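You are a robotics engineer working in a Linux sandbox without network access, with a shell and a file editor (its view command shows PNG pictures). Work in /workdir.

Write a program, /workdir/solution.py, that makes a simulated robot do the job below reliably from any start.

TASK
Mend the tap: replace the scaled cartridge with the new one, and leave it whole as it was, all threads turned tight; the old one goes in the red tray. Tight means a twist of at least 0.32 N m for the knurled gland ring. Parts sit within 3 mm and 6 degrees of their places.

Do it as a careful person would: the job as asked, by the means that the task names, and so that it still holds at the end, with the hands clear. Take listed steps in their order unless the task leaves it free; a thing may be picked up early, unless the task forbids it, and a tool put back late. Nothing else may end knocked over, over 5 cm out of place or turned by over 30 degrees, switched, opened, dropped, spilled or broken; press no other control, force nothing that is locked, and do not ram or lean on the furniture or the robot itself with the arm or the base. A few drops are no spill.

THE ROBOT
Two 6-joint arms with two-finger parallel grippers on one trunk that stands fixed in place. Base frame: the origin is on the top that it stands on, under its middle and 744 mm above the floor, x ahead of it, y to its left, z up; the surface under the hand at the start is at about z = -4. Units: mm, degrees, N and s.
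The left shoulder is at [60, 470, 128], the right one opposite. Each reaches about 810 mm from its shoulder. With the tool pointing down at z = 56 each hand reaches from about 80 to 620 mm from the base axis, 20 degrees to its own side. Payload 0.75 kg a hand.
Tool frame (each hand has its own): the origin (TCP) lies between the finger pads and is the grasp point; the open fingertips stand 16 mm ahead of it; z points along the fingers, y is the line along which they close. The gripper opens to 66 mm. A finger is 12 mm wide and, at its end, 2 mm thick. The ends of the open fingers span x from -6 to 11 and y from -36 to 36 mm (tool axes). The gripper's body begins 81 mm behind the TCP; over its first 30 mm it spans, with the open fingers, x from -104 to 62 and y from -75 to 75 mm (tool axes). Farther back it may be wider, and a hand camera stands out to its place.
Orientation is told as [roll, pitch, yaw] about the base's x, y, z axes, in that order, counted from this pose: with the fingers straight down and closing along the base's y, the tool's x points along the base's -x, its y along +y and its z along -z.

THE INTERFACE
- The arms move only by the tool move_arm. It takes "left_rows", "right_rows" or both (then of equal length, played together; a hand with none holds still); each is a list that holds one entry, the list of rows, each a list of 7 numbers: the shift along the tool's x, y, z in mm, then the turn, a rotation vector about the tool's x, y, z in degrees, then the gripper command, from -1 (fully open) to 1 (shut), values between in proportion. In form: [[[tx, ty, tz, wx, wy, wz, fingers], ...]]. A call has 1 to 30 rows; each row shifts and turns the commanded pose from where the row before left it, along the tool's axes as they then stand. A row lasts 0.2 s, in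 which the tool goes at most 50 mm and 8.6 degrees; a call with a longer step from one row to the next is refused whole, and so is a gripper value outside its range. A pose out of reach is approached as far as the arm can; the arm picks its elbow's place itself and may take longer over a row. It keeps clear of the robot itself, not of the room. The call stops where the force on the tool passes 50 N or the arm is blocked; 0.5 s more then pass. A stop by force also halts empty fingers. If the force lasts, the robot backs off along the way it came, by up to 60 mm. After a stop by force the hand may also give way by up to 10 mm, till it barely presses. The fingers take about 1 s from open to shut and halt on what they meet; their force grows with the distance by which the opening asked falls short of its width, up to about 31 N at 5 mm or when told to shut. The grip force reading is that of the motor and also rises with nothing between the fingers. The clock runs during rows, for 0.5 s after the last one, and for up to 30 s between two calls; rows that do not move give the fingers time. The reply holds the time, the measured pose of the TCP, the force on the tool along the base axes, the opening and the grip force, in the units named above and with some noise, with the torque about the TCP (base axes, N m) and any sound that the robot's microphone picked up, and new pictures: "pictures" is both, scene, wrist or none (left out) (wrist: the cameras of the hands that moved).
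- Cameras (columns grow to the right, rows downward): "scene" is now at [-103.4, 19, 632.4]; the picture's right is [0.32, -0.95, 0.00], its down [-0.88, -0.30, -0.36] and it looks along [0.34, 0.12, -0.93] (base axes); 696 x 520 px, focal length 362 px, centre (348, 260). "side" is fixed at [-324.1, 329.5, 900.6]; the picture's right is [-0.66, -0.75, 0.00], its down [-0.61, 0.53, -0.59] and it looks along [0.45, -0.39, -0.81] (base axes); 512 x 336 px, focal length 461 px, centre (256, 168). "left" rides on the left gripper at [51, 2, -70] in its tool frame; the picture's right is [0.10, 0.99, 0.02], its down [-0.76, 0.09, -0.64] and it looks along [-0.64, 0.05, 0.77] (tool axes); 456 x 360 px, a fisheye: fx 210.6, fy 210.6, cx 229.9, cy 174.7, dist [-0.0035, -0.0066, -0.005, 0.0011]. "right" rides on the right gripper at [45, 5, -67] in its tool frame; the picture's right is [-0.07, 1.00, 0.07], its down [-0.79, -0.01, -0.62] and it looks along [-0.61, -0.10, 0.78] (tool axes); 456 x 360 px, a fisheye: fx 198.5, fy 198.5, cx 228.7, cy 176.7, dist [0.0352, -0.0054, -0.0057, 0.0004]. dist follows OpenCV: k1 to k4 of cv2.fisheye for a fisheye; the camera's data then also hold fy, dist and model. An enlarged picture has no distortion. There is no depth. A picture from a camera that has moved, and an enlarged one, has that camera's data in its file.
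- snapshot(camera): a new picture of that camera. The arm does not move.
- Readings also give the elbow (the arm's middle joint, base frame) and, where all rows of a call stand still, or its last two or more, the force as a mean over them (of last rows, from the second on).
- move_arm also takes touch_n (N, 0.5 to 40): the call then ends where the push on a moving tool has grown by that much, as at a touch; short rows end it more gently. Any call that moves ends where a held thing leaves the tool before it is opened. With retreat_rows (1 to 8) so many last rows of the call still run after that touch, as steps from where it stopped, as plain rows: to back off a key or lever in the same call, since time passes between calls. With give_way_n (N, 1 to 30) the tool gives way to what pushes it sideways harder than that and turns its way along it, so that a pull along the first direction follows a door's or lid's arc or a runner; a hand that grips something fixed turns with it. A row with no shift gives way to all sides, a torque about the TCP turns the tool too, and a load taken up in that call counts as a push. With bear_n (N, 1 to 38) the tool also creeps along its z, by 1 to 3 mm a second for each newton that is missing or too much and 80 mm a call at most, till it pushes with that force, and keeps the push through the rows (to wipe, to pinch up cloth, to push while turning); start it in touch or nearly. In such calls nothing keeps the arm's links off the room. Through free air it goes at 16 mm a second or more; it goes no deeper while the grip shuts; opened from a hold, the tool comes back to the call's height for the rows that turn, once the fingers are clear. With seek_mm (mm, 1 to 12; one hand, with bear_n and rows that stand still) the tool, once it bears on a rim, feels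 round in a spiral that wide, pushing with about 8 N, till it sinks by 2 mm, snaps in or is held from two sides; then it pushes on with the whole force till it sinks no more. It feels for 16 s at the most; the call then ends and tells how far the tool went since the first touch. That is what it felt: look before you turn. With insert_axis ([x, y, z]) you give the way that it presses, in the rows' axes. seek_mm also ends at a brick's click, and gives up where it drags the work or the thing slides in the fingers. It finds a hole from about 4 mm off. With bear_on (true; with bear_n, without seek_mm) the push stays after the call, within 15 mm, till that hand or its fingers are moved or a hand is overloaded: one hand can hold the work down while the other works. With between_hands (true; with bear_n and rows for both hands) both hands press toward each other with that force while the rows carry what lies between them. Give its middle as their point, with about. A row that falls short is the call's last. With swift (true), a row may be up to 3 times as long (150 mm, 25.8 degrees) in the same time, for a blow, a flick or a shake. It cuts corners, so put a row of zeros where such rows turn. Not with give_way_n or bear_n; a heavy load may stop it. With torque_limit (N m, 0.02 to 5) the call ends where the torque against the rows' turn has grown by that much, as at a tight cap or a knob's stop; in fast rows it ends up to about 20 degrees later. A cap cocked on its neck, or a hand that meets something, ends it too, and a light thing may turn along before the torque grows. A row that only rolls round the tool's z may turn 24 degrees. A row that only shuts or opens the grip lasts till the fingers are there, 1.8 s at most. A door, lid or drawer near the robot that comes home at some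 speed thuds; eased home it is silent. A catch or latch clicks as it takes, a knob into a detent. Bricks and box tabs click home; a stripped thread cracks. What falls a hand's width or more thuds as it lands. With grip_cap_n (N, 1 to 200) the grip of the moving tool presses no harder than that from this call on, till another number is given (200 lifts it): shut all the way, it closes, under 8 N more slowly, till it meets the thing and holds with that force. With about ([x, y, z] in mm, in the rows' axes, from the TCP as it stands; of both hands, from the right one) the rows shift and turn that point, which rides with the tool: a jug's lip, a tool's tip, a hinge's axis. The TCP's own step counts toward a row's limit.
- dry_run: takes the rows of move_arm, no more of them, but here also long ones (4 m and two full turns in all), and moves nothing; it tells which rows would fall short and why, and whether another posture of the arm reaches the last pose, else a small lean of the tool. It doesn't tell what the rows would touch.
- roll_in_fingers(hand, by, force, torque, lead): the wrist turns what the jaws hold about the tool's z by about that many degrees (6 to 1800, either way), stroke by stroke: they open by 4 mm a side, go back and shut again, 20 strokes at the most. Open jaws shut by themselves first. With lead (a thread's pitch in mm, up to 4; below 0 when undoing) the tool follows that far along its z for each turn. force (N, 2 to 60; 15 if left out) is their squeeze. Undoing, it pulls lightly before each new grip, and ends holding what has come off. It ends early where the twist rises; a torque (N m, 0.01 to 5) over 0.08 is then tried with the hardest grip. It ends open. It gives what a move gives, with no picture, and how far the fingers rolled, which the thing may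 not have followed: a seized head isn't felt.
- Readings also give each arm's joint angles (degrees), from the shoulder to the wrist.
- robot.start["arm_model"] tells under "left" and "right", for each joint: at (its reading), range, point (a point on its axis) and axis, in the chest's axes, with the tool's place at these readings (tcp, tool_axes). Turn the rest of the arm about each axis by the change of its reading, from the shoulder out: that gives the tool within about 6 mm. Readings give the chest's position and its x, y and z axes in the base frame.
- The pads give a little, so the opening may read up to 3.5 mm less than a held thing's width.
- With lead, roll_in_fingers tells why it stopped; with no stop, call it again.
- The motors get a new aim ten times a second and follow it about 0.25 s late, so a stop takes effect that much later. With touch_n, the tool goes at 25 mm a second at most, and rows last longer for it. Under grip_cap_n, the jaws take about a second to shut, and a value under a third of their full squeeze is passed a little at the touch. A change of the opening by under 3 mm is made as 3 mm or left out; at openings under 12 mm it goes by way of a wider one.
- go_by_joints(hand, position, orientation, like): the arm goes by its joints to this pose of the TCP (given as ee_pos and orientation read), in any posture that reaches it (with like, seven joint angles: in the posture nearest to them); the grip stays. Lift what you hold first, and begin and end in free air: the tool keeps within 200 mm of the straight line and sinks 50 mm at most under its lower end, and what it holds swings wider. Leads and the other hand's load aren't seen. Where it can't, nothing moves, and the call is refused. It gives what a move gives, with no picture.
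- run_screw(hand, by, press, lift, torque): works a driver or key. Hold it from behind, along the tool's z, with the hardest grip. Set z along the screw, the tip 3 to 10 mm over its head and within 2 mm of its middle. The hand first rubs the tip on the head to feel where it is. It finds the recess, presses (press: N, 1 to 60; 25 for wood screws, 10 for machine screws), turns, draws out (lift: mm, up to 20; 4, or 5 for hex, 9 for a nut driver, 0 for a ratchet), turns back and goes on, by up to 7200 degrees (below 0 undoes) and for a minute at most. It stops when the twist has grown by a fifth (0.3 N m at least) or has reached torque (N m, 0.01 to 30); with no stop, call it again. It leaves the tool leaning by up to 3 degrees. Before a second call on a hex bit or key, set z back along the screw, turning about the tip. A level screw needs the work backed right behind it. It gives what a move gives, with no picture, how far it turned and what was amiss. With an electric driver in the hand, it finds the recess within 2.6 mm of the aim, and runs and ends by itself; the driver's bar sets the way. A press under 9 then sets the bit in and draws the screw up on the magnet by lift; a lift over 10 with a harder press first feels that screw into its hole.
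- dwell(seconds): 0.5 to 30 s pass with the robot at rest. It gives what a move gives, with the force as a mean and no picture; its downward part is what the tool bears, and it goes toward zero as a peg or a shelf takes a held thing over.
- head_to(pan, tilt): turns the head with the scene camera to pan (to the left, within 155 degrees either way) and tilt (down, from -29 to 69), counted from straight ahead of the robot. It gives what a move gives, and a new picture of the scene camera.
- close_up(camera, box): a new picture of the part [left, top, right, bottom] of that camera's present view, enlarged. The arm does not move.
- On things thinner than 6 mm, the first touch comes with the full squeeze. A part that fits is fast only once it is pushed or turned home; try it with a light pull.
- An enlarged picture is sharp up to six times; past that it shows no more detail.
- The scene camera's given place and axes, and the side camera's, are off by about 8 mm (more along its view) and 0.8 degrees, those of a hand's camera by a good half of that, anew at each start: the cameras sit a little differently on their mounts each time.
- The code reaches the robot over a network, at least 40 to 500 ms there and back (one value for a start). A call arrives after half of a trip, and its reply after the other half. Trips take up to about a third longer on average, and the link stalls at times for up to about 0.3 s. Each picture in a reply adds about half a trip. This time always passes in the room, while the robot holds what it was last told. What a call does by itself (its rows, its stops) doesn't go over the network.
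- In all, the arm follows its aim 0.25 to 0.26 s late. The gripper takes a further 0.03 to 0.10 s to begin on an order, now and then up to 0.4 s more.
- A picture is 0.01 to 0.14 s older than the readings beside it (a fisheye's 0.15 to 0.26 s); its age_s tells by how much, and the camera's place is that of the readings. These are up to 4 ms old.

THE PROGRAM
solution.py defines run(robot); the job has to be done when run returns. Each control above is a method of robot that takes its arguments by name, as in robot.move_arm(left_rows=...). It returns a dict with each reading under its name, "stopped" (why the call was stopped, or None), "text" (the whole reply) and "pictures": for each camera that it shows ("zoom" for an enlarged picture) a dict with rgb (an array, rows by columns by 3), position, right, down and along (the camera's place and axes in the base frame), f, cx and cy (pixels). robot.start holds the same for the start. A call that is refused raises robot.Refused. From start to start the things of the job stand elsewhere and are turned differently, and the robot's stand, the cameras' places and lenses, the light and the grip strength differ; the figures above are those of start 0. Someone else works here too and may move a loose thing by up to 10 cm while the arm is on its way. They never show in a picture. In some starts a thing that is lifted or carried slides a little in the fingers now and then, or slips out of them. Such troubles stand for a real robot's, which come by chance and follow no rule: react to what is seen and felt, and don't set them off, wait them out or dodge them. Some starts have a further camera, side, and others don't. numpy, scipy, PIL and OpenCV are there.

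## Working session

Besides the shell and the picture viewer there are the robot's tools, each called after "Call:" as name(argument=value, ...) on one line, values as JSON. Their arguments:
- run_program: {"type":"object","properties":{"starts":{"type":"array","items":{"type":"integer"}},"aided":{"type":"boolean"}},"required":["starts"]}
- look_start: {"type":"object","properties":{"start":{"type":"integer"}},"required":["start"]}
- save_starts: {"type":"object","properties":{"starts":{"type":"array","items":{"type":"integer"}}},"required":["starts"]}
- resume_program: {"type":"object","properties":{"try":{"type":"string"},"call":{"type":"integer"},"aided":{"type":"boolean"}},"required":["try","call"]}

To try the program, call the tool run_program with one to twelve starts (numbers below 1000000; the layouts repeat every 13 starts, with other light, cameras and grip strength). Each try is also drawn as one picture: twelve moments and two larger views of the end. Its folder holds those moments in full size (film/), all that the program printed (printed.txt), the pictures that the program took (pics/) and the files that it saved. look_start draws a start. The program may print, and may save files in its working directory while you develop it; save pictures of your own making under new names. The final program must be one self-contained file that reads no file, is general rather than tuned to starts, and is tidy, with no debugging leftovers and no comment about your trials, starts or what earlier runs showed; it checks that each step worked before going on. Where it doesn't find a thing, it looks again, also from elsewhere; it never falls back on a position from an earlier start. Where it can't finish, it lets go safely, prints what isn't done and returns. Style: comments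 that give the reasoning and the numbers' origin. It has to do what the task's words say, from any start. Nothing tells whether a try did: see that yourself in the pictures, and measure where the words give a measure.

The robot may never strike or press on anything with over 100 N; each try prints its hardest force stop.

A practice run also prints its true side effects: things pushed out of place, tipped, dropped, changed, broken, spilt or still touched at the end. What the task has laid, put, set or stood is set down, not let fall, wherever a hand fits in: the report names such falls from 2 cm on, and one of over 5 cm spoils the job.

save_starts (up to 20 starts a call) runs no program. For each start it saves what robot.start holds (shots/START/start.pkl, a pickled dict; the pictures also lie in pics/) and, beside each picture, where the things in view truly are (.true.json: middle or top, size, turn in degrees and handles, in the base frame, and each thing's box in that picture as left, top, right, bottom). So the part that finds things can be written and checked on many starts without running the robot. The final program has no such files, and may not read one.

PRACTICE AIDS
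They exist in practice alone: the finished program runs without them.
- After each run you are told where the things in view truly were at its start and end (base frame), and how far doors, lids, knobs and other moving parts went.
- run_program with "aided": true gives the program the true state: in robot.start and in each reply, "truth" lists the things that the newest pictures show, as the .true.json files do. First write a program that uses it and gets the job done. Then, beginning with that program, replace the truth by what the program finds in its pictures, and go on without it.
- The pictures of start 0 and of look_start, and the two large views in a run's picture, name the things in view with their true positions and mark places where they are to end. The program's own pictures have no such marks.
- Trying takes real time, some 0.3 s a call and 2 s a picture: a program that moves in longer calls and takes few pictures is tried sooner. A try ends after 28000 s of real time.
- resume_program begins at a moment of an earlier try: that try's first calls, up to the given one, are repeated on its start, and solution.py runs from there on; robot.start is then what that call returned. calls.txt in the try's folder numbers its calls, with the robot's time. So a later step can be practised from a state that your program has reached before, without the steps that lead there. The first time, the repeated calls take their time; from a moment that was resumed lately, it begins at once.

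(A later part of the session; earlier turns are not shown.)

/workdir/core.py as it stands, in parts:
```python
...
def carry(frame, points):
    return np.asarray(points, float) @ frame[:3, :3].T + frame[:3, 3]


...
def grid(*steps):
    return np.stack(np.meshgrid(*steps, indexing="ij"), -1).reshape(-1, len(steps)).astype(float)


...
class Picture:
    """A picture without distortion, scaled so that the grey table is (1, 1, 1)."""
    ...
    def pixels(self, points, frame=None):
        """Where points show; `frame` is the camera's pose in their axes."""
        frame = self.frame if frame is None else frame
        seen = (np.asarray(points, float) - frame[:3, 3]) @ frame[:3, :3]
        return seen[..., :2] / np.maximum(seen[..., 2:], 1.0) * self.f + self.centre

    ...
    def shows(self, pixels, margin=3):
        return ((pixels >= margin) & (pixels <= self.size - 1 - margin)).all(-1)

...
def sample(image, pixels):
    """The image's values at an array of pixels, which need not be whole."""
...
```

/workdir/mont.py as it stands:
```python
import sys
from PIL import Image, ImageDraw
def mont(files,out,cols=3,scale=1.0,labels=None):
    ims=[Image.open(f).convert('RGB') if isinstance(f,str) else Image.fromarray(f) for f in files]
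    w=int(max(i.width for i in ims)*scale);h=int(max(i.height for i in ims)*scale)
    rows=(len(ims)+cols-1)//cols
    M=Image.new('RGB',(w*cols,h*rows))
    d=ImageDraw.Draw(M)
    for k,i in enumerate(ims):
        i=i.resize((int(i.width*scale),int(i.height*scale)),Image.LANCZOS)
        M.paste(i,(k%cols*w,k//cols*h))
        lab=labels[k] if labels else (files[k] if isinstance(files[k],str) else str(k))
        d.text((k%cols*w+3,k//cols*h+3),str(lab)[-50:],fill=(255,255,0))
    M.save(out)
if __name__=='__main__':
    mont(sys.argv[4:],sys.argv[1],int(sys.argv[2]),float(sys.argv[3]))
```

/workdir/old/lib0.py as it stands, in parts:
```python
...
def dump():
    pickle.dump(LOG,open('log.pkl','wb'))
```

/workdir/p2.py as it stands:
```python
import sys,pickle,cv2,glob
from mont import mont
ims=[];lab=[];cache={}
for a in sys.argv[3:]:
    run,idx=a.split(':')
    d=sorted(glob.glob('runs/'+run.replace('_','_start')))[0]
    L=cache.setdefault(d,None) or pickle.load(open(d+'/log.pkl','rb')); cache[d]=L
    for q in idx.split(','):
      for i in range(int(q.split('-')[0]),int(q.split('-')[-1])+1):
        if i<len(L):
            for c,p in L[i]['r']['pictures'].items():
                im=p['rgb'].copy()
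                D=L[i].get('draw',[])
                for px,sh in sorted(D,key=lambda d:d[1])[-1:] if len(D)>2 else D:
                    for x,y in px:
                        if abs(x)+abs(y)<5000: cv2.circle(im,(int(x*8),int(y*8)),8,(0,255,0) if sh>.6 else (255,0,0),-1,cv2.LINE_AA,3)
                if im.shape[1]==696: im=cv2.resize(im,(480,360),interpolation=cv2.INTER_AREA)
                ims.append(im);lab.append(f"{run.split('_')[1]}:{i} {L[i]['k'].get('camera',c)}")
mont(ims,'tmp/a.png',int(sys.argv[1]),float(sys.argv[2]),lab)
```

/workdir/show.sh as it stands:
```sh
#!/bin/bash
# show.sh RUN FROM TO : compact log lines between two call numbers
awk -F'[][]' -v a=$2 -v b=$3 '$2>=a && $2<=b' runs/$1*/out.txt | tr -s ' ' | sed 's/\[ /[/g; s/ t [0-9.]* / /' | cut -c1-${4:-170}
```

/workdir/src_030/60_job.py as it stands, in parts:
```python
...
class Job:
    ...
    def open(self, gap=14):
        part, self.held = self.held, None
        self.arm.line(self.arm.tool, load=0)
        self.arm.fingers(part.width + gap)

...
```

Call:
run_program(starts=[3003,3004,3005,3006,3007,3008,3009,3011,3012,3013,3014,3015], aided=true)

```text
start 3003: the program ran to its end; ended at 1083 s after 718 calls; force stops 1, the hardest at 50 N; side effects: none; picture: runs/086_start3003/film.png
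truly, at the start (base frame, mm): new cartridge middle [110.0, -191.0, 28.0], turned -107.0 degrees; knurled gland ring middle [111.0, -55.0, 96.0], turned -99.0 degrees; blue tap knob middle [111.0, -55.0, 129.0], turned -99.0 degrees; red tray top [151.0, 264.0, 0.0], turned -98.0 degrees; leaflet middle [316.0, -243.0, 121.0], turned -82.0 degrees; red tray middle [151.0, 264.0, 11.0], turned -98.0 degrees
truly, at the end (base frame, mm): new cartridge middle [111.0, -56.0, 99.0], turned -75.0 degrees; knurled gland ring middle [111.0, -55.0, 96.0], turned -79.0 degrees; blue tap knob middle [100.0, -200.0, 16.0], turned -100.0 degrees; scaled cartridge middle [149.0, 264.0, 32.0], turned -172.0 degrees; red tray top [151.0, 264.0, 0.0], turned -98.0 degrees; leaflet middle [316.0, -243.0, 121.0], turned -82.0 degrees; red tray middle [151.0, 264.0, 11.0], turned -98.0 degrees
(overturn: stopped in row 10 (right hand): the force on the tool passed its limit at 50 N (the readings are from after the stop); the commanded pose is now the measured one )
610 push_knob Trouble: the knob is not where it was
636 push_knob Trouble: the knob is not where it was
662 push_knob Trouble: the knob is not where it was
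688 push_knob Trouble: the knob is not where it was
714 push_knob Trouble: the knob is not where it was
Not done: press the knob on; leave the old cartridge in the red tray

start 3004: the program ran to its end; ended at 1353 s after 1154 calls; force stops 0; side effects: none; picture: runs/086_start3004/film.png
truly, at the start (base frame, mm): new cartridge middle [67.0, -342.0, 23.0], turned -125.0 degrees; knurled gland ring middle [107.0, -121.0, 89.0], turned -99.0 degrees; blue tap knob middle [107.0, -121.0, 121.0], turned -99.0 degrees; red tray top [142.0, 188.0, -4.0], turned -80.0 degrees; leaflet middle [336.0, -167.0, 132.0], turned -92.0 degrees
truly, at the end (base frame, mm): new cartridge middle [107.0, -121.0, 92.0], turned -129.0 degrees; knurled gland ring middle [107.0, -121.0, 89.0], turned 52.0 degrees; blue tap knob middle [27.0, -242.0, 11.0], turned 81.0 degrees; scaled cartridge middle [141.0, 188.0, 27.0], turned 98.0 degrees; red tray top [142.0, 187.0, -4.0], turned -80.0 degrees; leaflet middle [380.0, -193.0, 132.0], turned -85.0 degrees; red tray middle [142.0, 187.0, 7.0], turned -80.0 degrees
689 screw_ring Trouble: the gland ring is not where it was
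784 screw_ring Trouble: there is nothing under the gland ring
1062 push_knob Trouble: the knob is not where it was
1084 push_knob Trouble: the knob is not where it was
1106 push_knob Trouble: the knob is not where it was
1128 push_knob Trouble: the knob is not where it was
1150 push_knob Trouble: the knob is not where it was
Not done: press the knob on; leave the old cartridge in the red tray

start 3005: the program ran to its end; ended at 1268 s after 807 calls; force stops 0; side effects: none; picture: runs/086_start3005/film.png
truly, at the start (base frame, mm): new cartridge middle [158.0, -313.0, 22.0], turned -94.0 degrees; knurled gland ring middle [137.0, -90.0, 88.0], turned 109.0 degrees; blue tap knob middle [137.0, -90.0, 119.0], turned -81.0 degrees; red tray top [48.0, 228.0, -6.0], turned -111.0 degrees; leaflet middle [358.0, -244.0, 125.0], turned -69.0 degrees
truly, at the end (base frame, mm): new cartridge middle [137.0, -90.0, 90.0], turned -74.0 degrees; knurled gland ring middle [137.0, -90.0, 87.0], turned 116.0 degrees; blue tap knob middle [137.0, -90.0, 119.0], turned -56.0 degrees; scaled cartridge middle [43.0, 223.0, 26.0], turned -87.0 degrees; red tray top [48.0, 228.0, -6.0], turned -111.0 degrees; leaflet middle [358.0, -244.0, 125.0], turned -69.0 degrees; red tray middle [48.0, 228.0, 5.0], turned -111.0 degrees
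(overturn: the gland ring is not where it was )
The tap is mended.

start 3006: the program ran to its end; ended at 1276 s after 836 calls; force stops 0; side effects: none; picture: runs/086_start3006/film.png
truly, at the start (base frame, mm): new cartridge middle [49.0, -226.0, 31.0], turned -108.0 degrees; knurled gland ring middle [119.0, -40.0, 99.0], turned -63.0 degrees; blue tap knob middle [119.0, -40.0, 130.0], turned -97.0 degrees; red tray top [80.0, 187.0, 4.0], turned -81.0 degrees; leaflet middle [324.0, -73.0, 126.0], turned -104.0 degrees; red tray middle [80.0, 187.0, 15.0], turned -81.0 degrees
truly, at the end (base frame, mm): new cartridge middle [118.0, -40.0, 101.0], turned -120.0 degrees; knurled gland ring middle [119.0, -40.0, 98.0], turned -43.0 degrees; blue tap knob middle [119.0, -40.0, 130.0], turned -58.0 degrees; scaled cartridge middle [78.0, 185.0, 35.0], turned 59.0 degrees; red tray top [80.0, 187.0, 4.0], turned -81.0 degrees; leaflet middle [324.0, -73.0, 126.0], turned -104.0 degrees; red tray middle [80.0, 187.0, 15.0], turned -81.0 degrees
The tap is mended.

start 3007: the program ran to its end; ended at 1418 s after 867 calls; force stops 0; side effects: none; picture: runs/086_start3007/film.png
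truly, at the start (base frame, mm): new cartridge middle [5.0, -339.0, 23.0], turned -99.0 degrees; knurled gland ring middle [114.0, -108.0, 90.0], turned -91.0 degrees; blue tap knob middle [114.0, -108.0, 122.0], turned -91.0 degrees; red tray top [110.0, 204.0, -5.0], turned -86.0 degrees; leaflet middle [342.0, -169.0, 121.0], turned -84.0 degrees
truly, at the end (base frame, mm): new cartridge middle [114.0, -109.0, 93.0], turned -129.0 degrees; knurled gland ring middle [114.0, -108.0, 90.0], turned -42.0 degrees; blue tap knob middle [43.0, -224.0, 10.0], turned -74.0 degrees; scaled cartridge middle [106.0, 202.0, 27.0], turned 96.0 degrees; red tray top [110.0, 204.0, -5.0], turned -86.0 degrees; leaflet middle [342.0, -169.0, 121.0], turned -84.0 degrees; red tray middle [110.0, 204.0, 6.0], turned -86.0 degrees
779 push_knob Trouble: the knob is not where it was
802 push_knob Trouble: the knob is not where it was
825 push_knob Trouble: the knob is not where it was
848 push_knob Trouble: the knob is not where it was
863 push_knob Trouble: the knob is not where it was
Not done: press the knob on; leave the old cartridge in the red tray

start 3008: the program ran to its end; ended at 232 s after 141 calls; force stops 0; side effects: none; picture: runs/086_start3008/film.png
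truly, at the start (base frame, mm): new cartridge middle [36.0, -243.0, 24.0], turned -102.0 degrees; knurled gland ring middle [121.0, -21.0, 90.0], turned -5.0 degrees; blue tap knob middle [121.0, -21.0, 122.0], turned -99.0 degrees; red tray top [176.0, 265.0, -4.0], turned -109.0 degrees; leaflet middle [328.0, -225.0, 120.0], turned -85.0 degrees; red tray middle [176.0, 265.0, 7.0], turned -109.0 degrees
truly, at the end (base frame, mm): new cartridge middle [36.0, -243.0, 24.0], turned -102.0 degrees; knurled gland ring middle [121.0, -21.0, 90.0], turned -5.0 degrees; blue tap knob middle [121.0, -21.0, 122.0], turned -99.0 degrees; scaled cartridge middle [121.0, -21.0, 93.0], turned -99.0 degrees; red tray top [176.0, 265.0, -4.0], turned -109.0 degrees; leaflet middle [328.0, -225.0, 120.0], turned -85.0 degrees; red tray middle [176.0, 265.0, 7.0], turned -109.0 degrees
29 look_round Trouble: the right hand's camera does not make out the tap and the fingers
57 look_round Trouble: the right hand's camera does not make out the tap and the fingers
84 look_round Trouble: the right hand's camera does not make out the tap and the fingers
111 look_round Trouble: the right hand's camera does not make out the tap and the fingers
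138 look_round Trouble: the right hand's camera does not make out the tap and the fingers
Not done: find the tap; take the knob off; take the gland ring off; put the old cartridge in the red tray; fit the new cartridge; screw the gland ring tight; press the knob on; leave the old cartridge in the red tray

start 3009: the program ran to its end; ended at 1050 s after 600 calls; force stops 1, the hardest at 60 N; side effects: none; picture: runs/086_start3009/film.png
truly, at the start (base frame, mm): new cartridge middle [140.0, -357.0, 21.0], turned -61.0 degrees; knurled gland ring middle [116.0, -125.0, 87.0], turned -90.0 degrees; blue tap knob middle [116.0, -125.0, 118.0], turned -90.0 degrees; red tray top [92.0, 191.0, -5.0], turned -84.0 degrees; leaflet middle [369.0, -219.0, 133.0], turned -107.0 degrees
truly, at the end (base frame, mm): new cartridge middle [116.0, -125.0, 89.0], turned -34.0 degrees; knurled gland ring middle [116.0, -125.0, 87.0], turned 105.0 degrees; blue tap knob middle [116.0, -125.0, 118.0], turned -80.0 degrees; scaled cartridge middle [87.0, 190.0, 26.0], turned 93.0 degrees; red tray top [92.0, 191.0, -5.0], turned -84.0 degrees; leaflet middle [369.0, -219.0, 133.0], turned -106.0 degrees; red tray middle [92.0, 191.0, 6.0], turned -84.0 degrees
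293 insert_new Trouble: stopped in row 6 (right hand): the held thing left the tool; the commanded pose is now the measured one
(overturn: stopped in row 6 (right hand): the held thing left the tool; the commanded pose is now the measured one )
425 screw_ring Trouble: stopped in row 5 (right hand): the held thing left the tool; the commanded pose is now the measured one
(overturn: stopped in row 9 (right hand): the force on the tool passed its limit at 60 N (the readings are from after the stop); the commanded pose is now the measured one )
The tap is mended.

start 3011: the program ran to its end; ended at 662 s after 426 calls; force stops 0; side effects: none; picture: runs/086_start3011/film.png
truly, at the start (base frame, mm): new cartridge middle [141.0, -292.0, 24.0], turned -99.0 degrees; knurled gland ring middle [119.0, -126.0, 89.0], turned 15.0 degrees; blue tap knob middle [119.0, -126.0, 119.0], turned -90.0 degrees; red tray top [80.0, 201.0, -3.0], turned -50.0 degrees; leaflet middle [379.0, -126.0, 123.0], turned -105.0 degrees
truly, at the end (base frame, mm): new cartridge middle [118.0, -127.0, 92.0], turned -88.0 degrees; knurled gland ring middle [-11.0, -147.0, 16.0], turned 101.0 degrees; blue tap knob middle [60.0, -250.0, 5.0], turned -71.0 degrees; scaled cartridge middle [78.0, 203.0, 28.0], turned -57.0 degrees; red tray top [80.0, 201.0, -3.0], turned -50.0 degrees; red tray middle [80.0, 201.0, 9.0], turned -50.0 degrees; leaflet middle [379.0, -126.0, 123.0], turned -105.0 degrees
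ValueError: matmul: Input operand 0 does not have enough dimensions (has 0, gufunc core with signature (n?,k),(k,m?)->(n?,m?) requires 1) ['[426] ===== on edge']

start 3012: the program ran to its end; ended at 2128 s after 1352 calls; force stops 0; side effects: none; picture: runs/086_start3012/film.png
truly, at the start (base frame, mm): new cartridge middle [63.0, -52.0, 26.0], turned -111.0 degrees; knurled gland ring middle [93.0, 119.0, 92.0], turned -154.0 degrees; blue tap knob middle [93.0, 119.0, 122.0], turned -105.0 degrees; red tray top [248.0, 371.0, -1.0], turned -137.0 degrees; red tray middle [248.0, 371.0, 11.0], turned -137.0 degrees
truly, at the end (base frame, mm): new cartridge middle [93.0, 118.0, 93.0], turned 150.0 degrees; knurled gland ring middle [93.0, 119.0, 90.0], turned -41.0 degrees; blue tap knob middle [93.0, 119.0, 122.0], turned -177.0 degrees; scaled cartridge middle [247.0, 368.0, 30.0], turned 71.0 degrees; red tray top [249.0, 370.0, -1.0], turned -137.0 degrees; red tray middle [249.0, 370.0, 11.0], turned -137.0 degrees; leaflet middle [288.0, -86.0, 122.0], turned -87.0 degrees
260 insert_new Trouble: stopped in row 5 (left hand): the held thing left the tool; the commanded pose is now the measured one
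446 insert_new Trouble: the new cartridge has toppled
619 insert_new Trouble: the new cartridge has toppled
795 insert_new Trouble: the new cartridge has toppled
(overturn: the knob is not where it was )
The tap is mended.

start 3013: the program ran to its end; ended at 735 s after 538 calls; force stops 0; side effects: none; picture: runs/086_start3013/film.png
truly, at the start (base frame, mm): new cartridge middle [98.0, -253.0, 26.0], turned -66.0 degrees; knurled gland ring middle [139.0, -104.0, 92.0], turned -123.0 degrees; blue tap knob middle [139.0, -104.0, 122.0], turned -86.0 degrees; red tray top [125.0, 226.0, -1.0], turned -115.0 degrees; red tray middle [125.0, 226.0, 11.0], turned -115.0 degrees
truly, at the end (base frame, mm): new cartridge middle [139.0, -105.0, 94.0], turned -58.0 degrees; knurled gland ring middle [215.0, -295.0, 3.0], turned -49.0 degrees; blue tap knob middle [24.0, -189.0, 7.0], turned -65.0 degrees; scaled cartridge middle [120.0, 224.0, 30.0], turned 113.0 degrees; red tray top [125.0, 226.0, -1.0], turned -115.0 degrees; red tray middle [125.0, 226.0, 11.0], turned -115.0 degrees; leaflet middle [437.0, -69.0, 131.0], turned -69.0 degrees
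483 screw_ring Trouble: stopped in row 7 (right hand): the held thing left the tool; the commanded pose is now the measured one
498 screw_ring Trouble: the gland ring is not where it was
510 screw_ring Trouble: the gland ring is not where it was
522 screw_ring Trouble: the gland ring is not where it was
534 screw_ring Trouble: the gland ring is not where it was
Not done: screw the gland ring tight; press the knob on; leave the old cartridge in the red tray

start 3014: the program ran to its end; ended at 1419 s after 830 calls; force stops 0; side effects: none; picture: runs/086_start3014/film.png
truly, at the start (base frame, mm): new cartridge middle [177.0, -262.0, 30.0], turned -100.0 degrees; knurled gland ring middle [139.0, -121.0, 100.0], turned -27.0 degrees; blue tap knob middle [139.0, -121.0, 131.0], turned -88.0 degrees; red tray top [58.0, 172.0, 2.0], turned -86.0 degrees; leaflet middle [359.0, -267.0, 131.0], turned -89.0 degrees
truly, at the end (base frame, mm): new cartridge middle [139.0, -122.0, 101.0], turned -165.0 degrees; knurled gland ring middle [139.0, -121.0, 98.0], turned 55.0 degrees; blue tap knob middle [87.0, -250.0, 18.0], turned -85.0 degrees; scaled cartridge middle [51.0, 172.0, 34.0], turned 102.0 degrees; red tray top [58.0, 172.0, 2.0], turned -86.0 degrees; leaflet middle [367.0, -270.0, 131.0], turned -88.0 degrees
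269 bin_old Trouble: the fingers missed the old cartridge
(overturn: the gland ring is not where it was )
478 screw_ring Trouble: the gland ring is not where it was
763 push_knob Trouble: the knob is not where it was
779 push_knob Trouble: the knob is not where it was
795 push_knob Trouble: the knob is not where it was
811 push_knob Trouble: the knob is not where it was
827 push_knob Trouble: the knob is not where it was
Not done: press the knob on; leave the old cartridge in the red tray

start 3015: the program ran to its end; ended at 1063 s after 736 calls; force stops 0; side effects: none; picture: runs/086_start3015/film.png
truly, at the start (base frame, mm): new cartridge middle [127.0, -345.0, 32.0], turned -115.0 degrees; knurled gland ring middle [128.0, -122.0, 100.0], turned -2.0 degrees; blue tap knob middle [128.0, -122.0, 132.0], turned -93.0 degrees; red tray top [128.0, 156.0, 3.0], turned -61.0 degrees; leaflet middle [401.0, -256.0, 136.0], turned -109.0 degrees
truly, at the end (base frame, mm): new cartridge middle [128.0, -122.0, 102.0], turned -99.0 degrees; knurled gland ring middle [128.0, -122.0, 99.0], turned -51.0 degrees; blue tap knob middle [128.0, -122.0, 132.0], turned -46.0 degrees; scaled cartridge middle [123.0, 156.0, 36.0], turned 93.0 degrees; red tray top [128.0, 156.0, 3.0], turned -61.0 degrees; leaflet middle [405.0, -259.0, 136.0], turned -108.0 degrees; red tray middle [128.0, 156.0, 14.0], turned -61.0 degrees
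(overturn: the gland ring is not where it was )
(overturn: the knob is not where it was )
The tap is mended.
```

```bash
cd /workdir; ./show.sh 086_start3008 0 30 150 | grep -v TRUTH; python3 p2.py 5 0.65 086_3008:1-29
```

```text
[0] l [326. 140.6 274.6] [0.5 0.5 0.1] F [-0.2 -0.5 0.1] Tz 0.01 w 66.0 0.2
[0] r [314.4 -162.9 274. ] [-0.5 0.6 0.1] F [0.1 -0.3 1.2] Tz 0.02 w 66.0 0.1
[0] ===== look_round
[2] l [268.8 395.1 334.1] [-0.5 -1.4 -20.4] F [2.8 -2.5 3.7] Tz 0.0 w 66.0 0.1
[3] l [268.9 394.5 332.8] [-0.1 -1. -20. ] F [-5.8 3.2 -7.1] Tz -0.06 w 66.0 0.1
[5] r [270.9 -394.8 334.3] [0.2 -1.2 20. ] F [9. 4.5 10.4] Tz -0.06 w 66.0 0.1
[6] r [270.8 -394.4 334.2] [0.1 -1.2 20.1] F [5.4 0.3 7.7] Tz 0.07 w 66.0 0.2
[8] fit sight_tap share 1.0 moved [0.86 0.16 -0.82] [0.14 0.21 -0.34]
[9] r [270.8 -394.4 334.2] [0.1 -1.1 20.1] F [5.5 0.7 8.8] Tz 0.07 w 66.0 0.0
[10] fit sight_fingers share 1.0 moved [0.1 -0.16 -0.29] [-0.42 0.07 0.5 ]
[12] l [114. 45.3 213.6] [0.3 -19.4 -82.7] F [0. 2.9 3.2] Tz -0.04 w 66.0 0.0
[13] fit sight_tap share 0.99 moved [0.14 3.01 12.27] [1.39 5.17 -3.22]
[15] l [100. 87.9 194.1] [-0.4 0.1 -152.4] F [-0.1 1.8 2.1] Tz 0.01 w 66.0 0.0
[16] fit sight_tap share 0.97 moved [0.26 -0.58 -0.13] [-0.01 0.11 0. ]
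[18] l [270.1 391.9 333. ] [0.2 -0.7 -20. ] F [-7.4 0.9 -8.4] Tz 0.05 w 66.0 0.1
[19] l [270.4 393. 333. ] [0.2 -0.7 -19.9] F [-4.2 -0.6 -2.1] Tz 0.08 w 66.0 0.1
[20] fit sight_fingers share 0.96 moved [0.5 0.6 -0.12] [-0.06 0.02 0.09]
[22] r [112.7 -20.4 219.9] [-0.4 0.3 23.7] F [-3.6 -18.5 -5.9] Tz 0.04 w 66.0 0.1
[23] fit sight_tap share 0.09 moved [-2.32 1.43 -7.51] [2.95 -8.02 -3.32]
[25] r [113.5 -20.5 173.7] [0.7 0.5 153.1] F [2.4 20.4 4. ] Tz -0.05 w 66.0 0.3
[26] fit sight_tap share 0.26 moved [27.65 7.99 -39.78] [-16.63 -11.38 4.49]
[28] r [112.8 -20.5 170.9] [-0.5 0.4 22.9] F [1.4 9. -1.4] Tz 0.05 w 66.0 0.0
[29] fit sight_tap share 0.09 moved [-9.62 3.3 5.62] [2.12 -6.58 -2.63]
[29] TROUBLE the right hand's camera does not make out the tap and the fingers ['look_round']
[30] r [113.2 -20.4 182.3] [-0.8 0.4 22.9] F [-0.9 -6.9 -8. ] Tz 0.01 w 66.0 0.0
[30] ===== look_round
```

View /workdir/tmp/a.png

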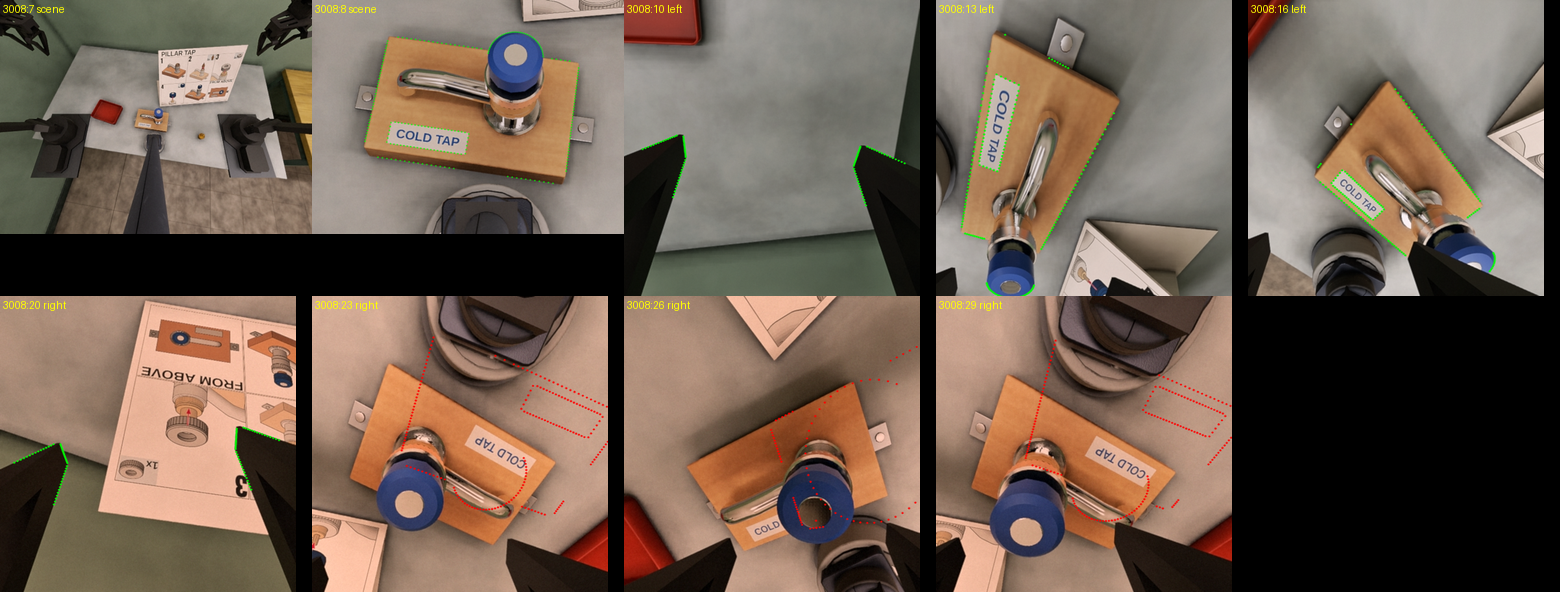

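```bash
cd /workdir && cat > casts.py <<'E'
import glob,pickle,sys,numpy as np
from core import *
from multiprocessing import Pool
np.set_printoptions(precision=2,suppress=True,linewidth=200)
def one(d):
    try: L=pickle.load(open(d,'rb'))
    except Exception: return []
    out={}
    for i,e in enumerate(L[:32]):
        if e['n']=='close_up' and 'frame' in e and 'tap' in e:
            z=e['r']['pictures']['zoom'];pic=Picture(z,e['frame'])
            g=grid(np.arange(-110,180,4),np.arange(-110,111,4),[0]);g=g[(abs(g[:,1])>85)|(g[:,0]<-90)]
            px=pic.pixels(carry(e['tap'],g));px=px[pic.shows(px)]
            if len(px)>500:
                c=sample(z['rgb'].astype(np.float32),px);c=c[c.max(1)>65]
                if len(c)>300: out.setdefault(e['k']['camera'],[]).append(np.median(c/c[:,1:2].clip(1),0))
    return [(int(d.split('start')[1].split('/')[0]),k,np.median(v,0),np.ptp(v,axis=0).max(),d) for k,v in out.items()]
if __name__=='__main__':
    ds={d.split('start')[1]:d for d in sorted(glob.glob('runs/0[3-9]*/log.pkl'))[::-1]}
    R=sum(Pool(4).map(one,list(ds.values())),[])
    pickle.dump(R,open('tmp/casts.pkl','wb'))
    for cams in (['scene'],['left','right']):
        r=[x for x in R if x[1] in cams];v=np.array([x[2] for x in r]);print(cams,len(v),'mean',v.mean(0),'sd',v.std(0),'min',v.min(0),'max',v.max(0),'ptp',np.percentile([x[3] for x in r],[50,90]))
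        r.sort(key=lambda x:x[2].min()/x[2].max())
        for x in r[:8]: print('  ',x[0],x[1],x[2],round(float(x[2].min()/x[2].max()),2))
E
python3 casts.py; python3 -c "
import pickle;L=pickle.load(open('/workdir/runs/086_start3008/log.pkl','rb'));print(L[0]['r']['pictures']['right'].keys())"; python3 p2.py 4 0.7 086_3008:0 086_3003:0
```

```text
['scene'] 173 mean [1.   1.   0.95] sd [0.06 0.   0.05] min [0.86 1.   0.81] max [1.23 1.   1.13] ptp [0. 0.]
   193 scene [1.18 1.   0.91] 0.77
   201 scene [1.23 1.   0.95] 0.77
   179 scene [1.05 1.   0.81] 0.77
   174 scene [1.04 1.   0.84] 0.8
   168 scene [1.03 1.   0.84] 0.81
   137 scene [1.08 1.   0.89] 0.82
   131 scene [1.12 1.   0.91] 0.82
   114 scene [1.07 1.   0.89] 0.83
['left', 'right'] 344 mean [1.01 1.   0.95] sd [0.06 0.   0.05] min [0.87 1.   0.82] max [1.24 1.   1.1 ] ptp [0.01 0.01]
   3008 right [1.24 1.   0.85] 0.69
   174 right [1.07 1.   0.82] 0.76
   109 right [1.09 1.   0.85] 0.78
   3012 right [1.16 1.   0.92] 0.79
   114 right [1.1  1.   0.87] 0.79
   131 right [1.12 1.   0.89] 0.8
   114 left [1.09 1.   0.87] 0.8
   168 left [1.04 1.   0.84] 0.81
dict_keys(['position', 'right', 'down', 'along', 'f', 'cx', 'cy', 'fy', 'dist', 'model', 'age_s', 'rgb'])
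```

View /workdir/tmp/a.png

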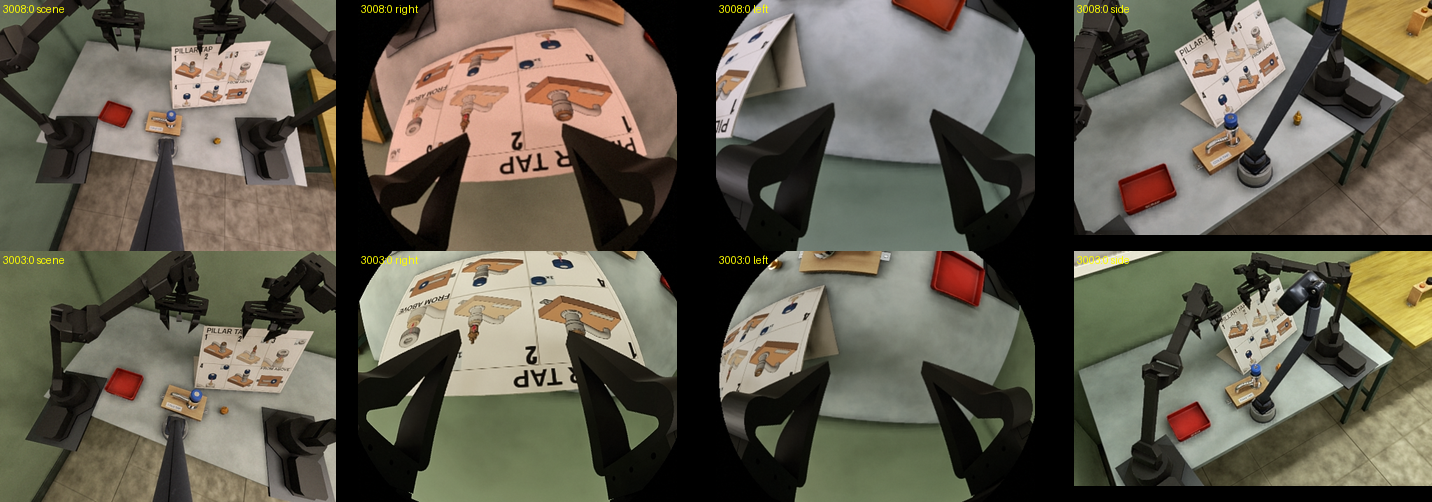

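```bash
cd /workdir && ls && wc -l src/*.py && cat build.sh && cat src/10_base.py src/20_picture.py
```

```text
build.sh
casts.py
core.py
dev.py
draw.py
ed.py
final_060.py
final_065.py
final_079.py
joints.py
jplot.py
kin.py
kn.py
mont.py
mouth.py
off.py
off2.py
old
p2.py
pics
pics.py
pz.py
q.py
rad.py
refit.py
runs
shots
show.sh
solution.py
spots.py
src
src_030
src_031
src_037
src_048
src_054
src_057
src_058
src_061
src_065
src_078
st.py
start0
steps.sh
tmp
trays.py
tune.py
tune2.py
tune3.py
tune4.py
vis0.py
x.py
x1.py
x10.py
x11.py
x12.py
x13.py
x14.py
x15.py
x16.py
x17.py
x18.py
x19.py
x2.py
x20.py
x21.py
x22.py
x3.py
x4.py
x5.py
x6.py
x7.py
x8.py
x9.py
xh.py
xs.py
yaws.py
zf.sh
  115 src/10_base.py
  176 src/20_picture.py
  105 src/30_tapfit.py
  171 src/35_parts.py
  266 src/40_arm.py
  135 src/50_survey.py
  546 src/60_hands.py
  259 src/70_job.py
 1773 total
#!/bin/bash
# build.sh -> final solution;  build.sh dev [x.py [RUN CALL]] -> with logging (an experiment's run, a resumed state)
cd /workdir
: > tmp/state.py
if [ -n "$3" ]; then python3 -c "
import pickle,base64
L=pickle.load(open('$3/log.pkl','rb'));print('BASE=${5:-$4}');print('STATE=',base64.b64encode(L[$4]['state']));print('STEP=',repr(L[$4].get('step')))" > tmp/state.py; fi
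if [ -z "$1" ]; then cat src/*.py > solution.py; else cat src/*.py $2 tmp/state.py dev.py > solution.py; fi
python3 -c "import ast;ast.parse(open('solution.py').read())"; cat src/*.py > core.py
"""Mends the tap by changing its cartridge.

As the leaflet shows, the knob is pulled off, the gland ring is unscrewed and
the old cartridge is drawn out; it goes into the red tray. Then the new one is
pushed home, the ring is screwed tight and the knob is snapped back on.

The parts fit to about a millimetre, while the arms' readings are off by ten.
So the tap's block first serves as a gauge for the arms and the cameras. After
that each part is found by fitting its outline to close-ups, be it on the table
or in the fingers, and the last millimetres are done by feel. Every step checks
its result and otherwise begins anew with a look at where the parts now are.
"""

import contextlib
import itertools

import cv2
import numpy as np
from scipy import ndimage
from scipy.optimize import least_squares
from scipy.spatial.transform import Rotation


class Trouble(Exception):
    """A step did not work."""


class Overload(Trouble):
    """The robot has stopped a move at its force limit."""


# ---------------------------------------------------------------- geometry
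# A pose is a 4 x 4 matrix. Lengths are in mm, angles in degrees.

UP = np.array([0.0, 0.0, 1.0])
FINGERS_DOWN = np.diag([-1.0, 1.0, -1.0])  # the tool's axes at orientation 0


def turn(vector):
    return cv2.Rodrigues(np.radians(np.asarray(vector, float)))[0]


def turn_vector(matrix):
    return Rotation.from_matrix(matrix[:3, :3]).as_rotvec(degrees=True)


def pose(place=(0, 0, 0), axes=None):
    out = np.eye(4)
    out[:3, 3] = place
    if axes is not None:
        out[:3, :3] = axes
    return out


def nudge(six):
    """The pose of a shift (first three) and a turn (last three)."""
    return pose(six[:3], turn(six[3:]))


def inverse(frame):
    return pose(-frame[:3, 3] @ frame[:3, :3], frame[:3, :3].T)


def carry(frame, points):
    return np.asarray(points, float) @ frame[:3, :3].T + frame[:3, 3]


def raised(frame, height):
    return pose(UP * height) @ frame


def steps_to(first, last, shift, angle):
    """Poses on the straight way from one to another, at most that shift and angle apart."""
    way, spin = last[:3, 3] - first[:3, 3], turn_vector(inverse(first) @ last)
    count = int(max(length(way) / shift, length(spin) / angle)) + 1
    return [pose(first[:3, 3] + share * way, first[:3, :3] @ turn(share * spin))
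            for share in np.linspace(0, 1, count + 1)[1:]]


def length(vectors):
    return np.linalg.norm(vectors, axis=-1)


def unit(vectors):
    vectors = np.asarray(vectors, float)
    return vectors / (length(vectors)[..., None] + 1e-12)


def bearing(vector):
    return np.degrees(np.arctan2(vector[1], vector[0]))


def wrapped(angle):
    return (angle + 180.0) % 360.0 - 180.0


def circle(radius, height, angles=np.arange(0, 360, 15)):
    a = np.radians(angles)
    return np.c_[radius * np.cos(a), radius * np.sin(a), np.full(len(a), height)]


def tool_down(place, yaw, lean=0.0):
    """The tool pointing down, or leaning about the line along which it closes."""
    return pose(place, turn(UP * yaw) @ FINGERS_DOWN @ turn([0, lean, 0]))


def grid(*steps):
    return np.stack(np.meshgrid(*steps, indexing="ij"), -1).reshape(-1, len(steps)).astype(float)


def lattice(*spans):
    """Points that fill a box, at most 15 mm apart."""
    return grid(*(np.linspace(low, high, int((high - low) / 15) + 2) for low, high in spans))


# ---------------------------------------------------------------- pictures

def told_frame(data):
    """A camera's pose as the robot tells it."""
    axes = np.array([data["right"], data["down"], data["along"]]).T
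    return pose(data["position"], Rotation.from_matrix(axes).as_matrix())


class Picture:
    """A picture without distortion, scaled so that the grey table is (1, 1, 1)."""

    def __init__(self, data, frame):
        self.frame = frame
        self.f = data["f"]
        self.centre = np.array([data["cx"], data["cy"]]) - 0.5  # counted in pixel middles
        raw = np.asarray(data["rgb"], np.float32)
        self.rgb = cv2.GaussianBlur(raw, (0, 0), 0.8) / self.table_colour(raw)
        self.size = np.array(raw.shape[1::-1])
        hsv = cv2.cvtColor(self.rgb, cv2.COLOR_RGB2HSV)
        self.hue, self.saturation, self.value = hsv.transpose(2, 0, 1)

    @staticmethod
    def table_colour(raw):
        """The commonest nearly neutral colour; casts reach a saturation of 0.2."""
        colours = cv2.blur(raw, (5, 5))[::4, ::4].reshape(-1, 3) + 1
        top = colours.max(1)
        neutral = (top > 65) & (colours.min(1) > 0.73 * top)
        if neutral.sum() < 100:
            return np.full(3, 140, np.float32)
        colours = colours[neutral]
        tints = colours / colours.sum(1, keepdims=True)
        off = length(tints - np.median(tints, axis=0))
        return np.median(colours[off <= np.median(off)], axis=0)

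    def pixels(self, points, frame=None):
        """Where points show; `frame` is the camera's pose in their axes."""
        frame = self.frame if frame is None else frame
        seen = (np.asarray(points, float) - frame[:3, 3]) @ frame[:3, :3]
        return seen[..., :2] / np.maximum(seen[..., 2:], 1.0) * self.f + self.centre

    def rays(self, pixels):
        flat = (np.asarray(pixels, float) - self.centre) / self.f
        return flat @ self.frame[:3, :2].T + self.frame[:3, 2]

    def on_level(self, pixels, height):
        rays = self.rays(pixels)
        return self.frame[:3, 3] + rays * (height - self.frame[2, 3]) / rays[..., 2:]

    def shows(self, pixels, margin=3):
        return ((pixels >= margin) & (pixels <= self.size - 1 - margin)).all(-1)

    def coloured(self, colour):
        hue, spread, saturation = colour
        return ((abs(wrapped(self.hue - hue)) < spread)
                & (self.saturation > saturation) & (self.value > 0.2))

    def grey(self):
        """What looks like the table, be it in shadow."""
        return (self.saturation < 0.2) & (self.value > 0.45)

    def holes(self):
        """What is dark, or up to 40 pixels wide and much darker than a glare round it."""
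        return self.value < np.maximum(ndimage.grey_closing(self.value, 41) - 0.6, 0.5)

    def black(self, grow=7):
        """The robot's own parts, with a border."""
        mask = ((self.value < 0.4) & (self.saturation * self.value < 0.1)).astype(np.uint8)
        return cv2.dilate(mask, np.ones((grow, grow), np.uint8))

    def covered(self, solids, frame=None):
        """The mask of convex solids, each given by its points."""
        mask = np.zeros(self.value.shape, np.uint8)
        for points in solids:
            corners = np.clip(self.pixels(points, frame), -9999, 9999).round().astype(np.int32)
            cv2.fillConvexPoly(mask, cv2.convexHull(corners), 1)
        return mask


def sample(image, pixels):
    """The image's values at an array of pixels, which need not be whole."""
    pixels = np.asarray(pixels, np.float32)
    if not len(pixels):
        return np.zeros(0)
    values = cv2.remap(image, pixels.reshape(len(pixels), -1, 2), None, cv2.INTER_LINEAR,
                       borderMode=cv2.BORDER_REPLICATE)
    return values.reshape(pixels.shape[:-1] + image.shape[2:])


# A model's edges are given as points and directions, such that the inside is
# on the left as the picture shows it. `frame` is the camera's pose in the
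# model's axes. An image is either a plane that is greater inside, or in colour.

def line_points(first, last, count):
    """Points along an edge, short of its corners, and its direction at each."""
    first, last = np.array(first, float), np.array(last, float)
    shares = np.linspace(0.05, 0.95, count)[:, None]
    return first + shares * (last - first), np.tile(unit(last - first), (count, 1))


def joined(edges):
    return [np.vstack(column) for column in zip(*edges)]


def edge_normals(picture, points, tangents, frame):
    pixels = picture.pixels(points, frame)
    along = unit(picture.pixels(points + 0.1 * tangents, frame) - pixels)
    return pixels, np.c_[-along[:, 1], along[:, 0]]


def nearby_edges(image, pixels, normals, reach):
    """The outermost clear edge within `reach` pixels along each normal, and its steepness."""
    steps = np.arange(reach + 1, -reach - 1.01, -0.5)
    values = sample(image, pixels[:, None] + normals[:, None] * steps[:, None])
    slopes = 2 * ndimage.gaussian_filter1d(values, 1.5, axis=1, order=1)
    slopes = length(slopes) if image.ndim == 3 else slopes
    clear = slopes[:, 1:-1] >= (0.4 if image.ndim == 3 else 1) * slopes[:, 1:-1].max(1, keepdims=True)
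    best = (clear & (slopes[:, 1:-1] >= slopes[:, 2:])).argmax(1) + 1
    before, peak, after = (slopes[np.arange(len(best)), best + k] for k in (-1, 0, 1))
    fraction = np.clip((before - after) / (2 * (before - 2 * peak + after) - 1e-9), -1, 1)
    return pixels + normals * (steps[best] - 0.5 * fraction)[:, None], peak


def sharpness_along(picture, edges, frame):
    """How clear the picture's edges are right on the model's, from 0 to 1; a steepness of 0.1 is clear."""
    _, steepness = nearby_edges(picture.rgb, *edge_normals(picture, *edges, frame), 1.5)
    return np.tanh(steepness / 0.1).mean()


def shift_onto(picture, image, edges, frame, shifts, gap):
    """Shifts the model by that one of `shifts` which gives most contrast across its edges."""
    points, tangents = edges
    if len(points) < 20:
        return frame
    _, normals = edge_normals(picture, points, tangents, frame)
    pixels = picture.pixels(points + shifts[:, None], frame)
    smooth = cv2.GaussianBlur(image, (0, 0), gap / 2)
    contrast = sample(smooth, pixels - gap * normals) - sample(smooth, pixels + gap * normals)
    contrast = length(contrast) if image.ndim == 3 else contrast
    scores = (np.tanh(2 * contrast) * picture.shows(pixels)).mean(1)
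    return pose(-shifts[scores.argmax()]) @ frame


def fit_edges(picture, image, edges_from, frame, spreads, reaches):
    """Refines `frame`, which may be off by about `spreads` (shift and turn of the model).

    Gives the pose, its information matrix and the share of the edge points in
    view that lie close to the model.
    """
    total = np.zeros(6)
    for reach in reaches:
        points, tangents = edges_from(frame)
        if len(points) < 20:
            return frame, None, 0.0
        pixels, normals = edge_normals(picture, points, tangents, frame)
        found, steepness = nearby_edges(image, pixels, normals, reach)
        use = picture.shows(pixels) & (steepness > 0.025)
        if use.sum() < 20:
            return frame, None, 0.0

        def misses(six):
            off = picture.pixels(points[use], nudge(six) @ frame) - found[use]
            return np.r_[(off * normals[use]).sum(1), (total + six) / spreads]

        # Gauss-Newton steps in which stray edges count ever less.
        six, count = np.zeros(6), use.sum()
        rates = np.array([misses(1e-3 * axis) - misses(six) for axis in np.eye(6)]).T / 1e-3
        for width in reach * np.array([1, 0.5, 0.3, 0.2, 0.2, 0.2]):
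            miss = misses(six)
            weights = np.r_[1 / (1 + (miss[:count] / width) ** 2), np.ones(6)]
            information = rates.T * weights @ rates
            six = six - np.linalg.solve(information, rates.T @ (weights * miss))
        close = abs(misses(six)[:count]) < reach / 3
        frame, total = nudge(six) @ frame, total + six
    return frame, information, close.sum() / picture.shows(pixels).sum()
```

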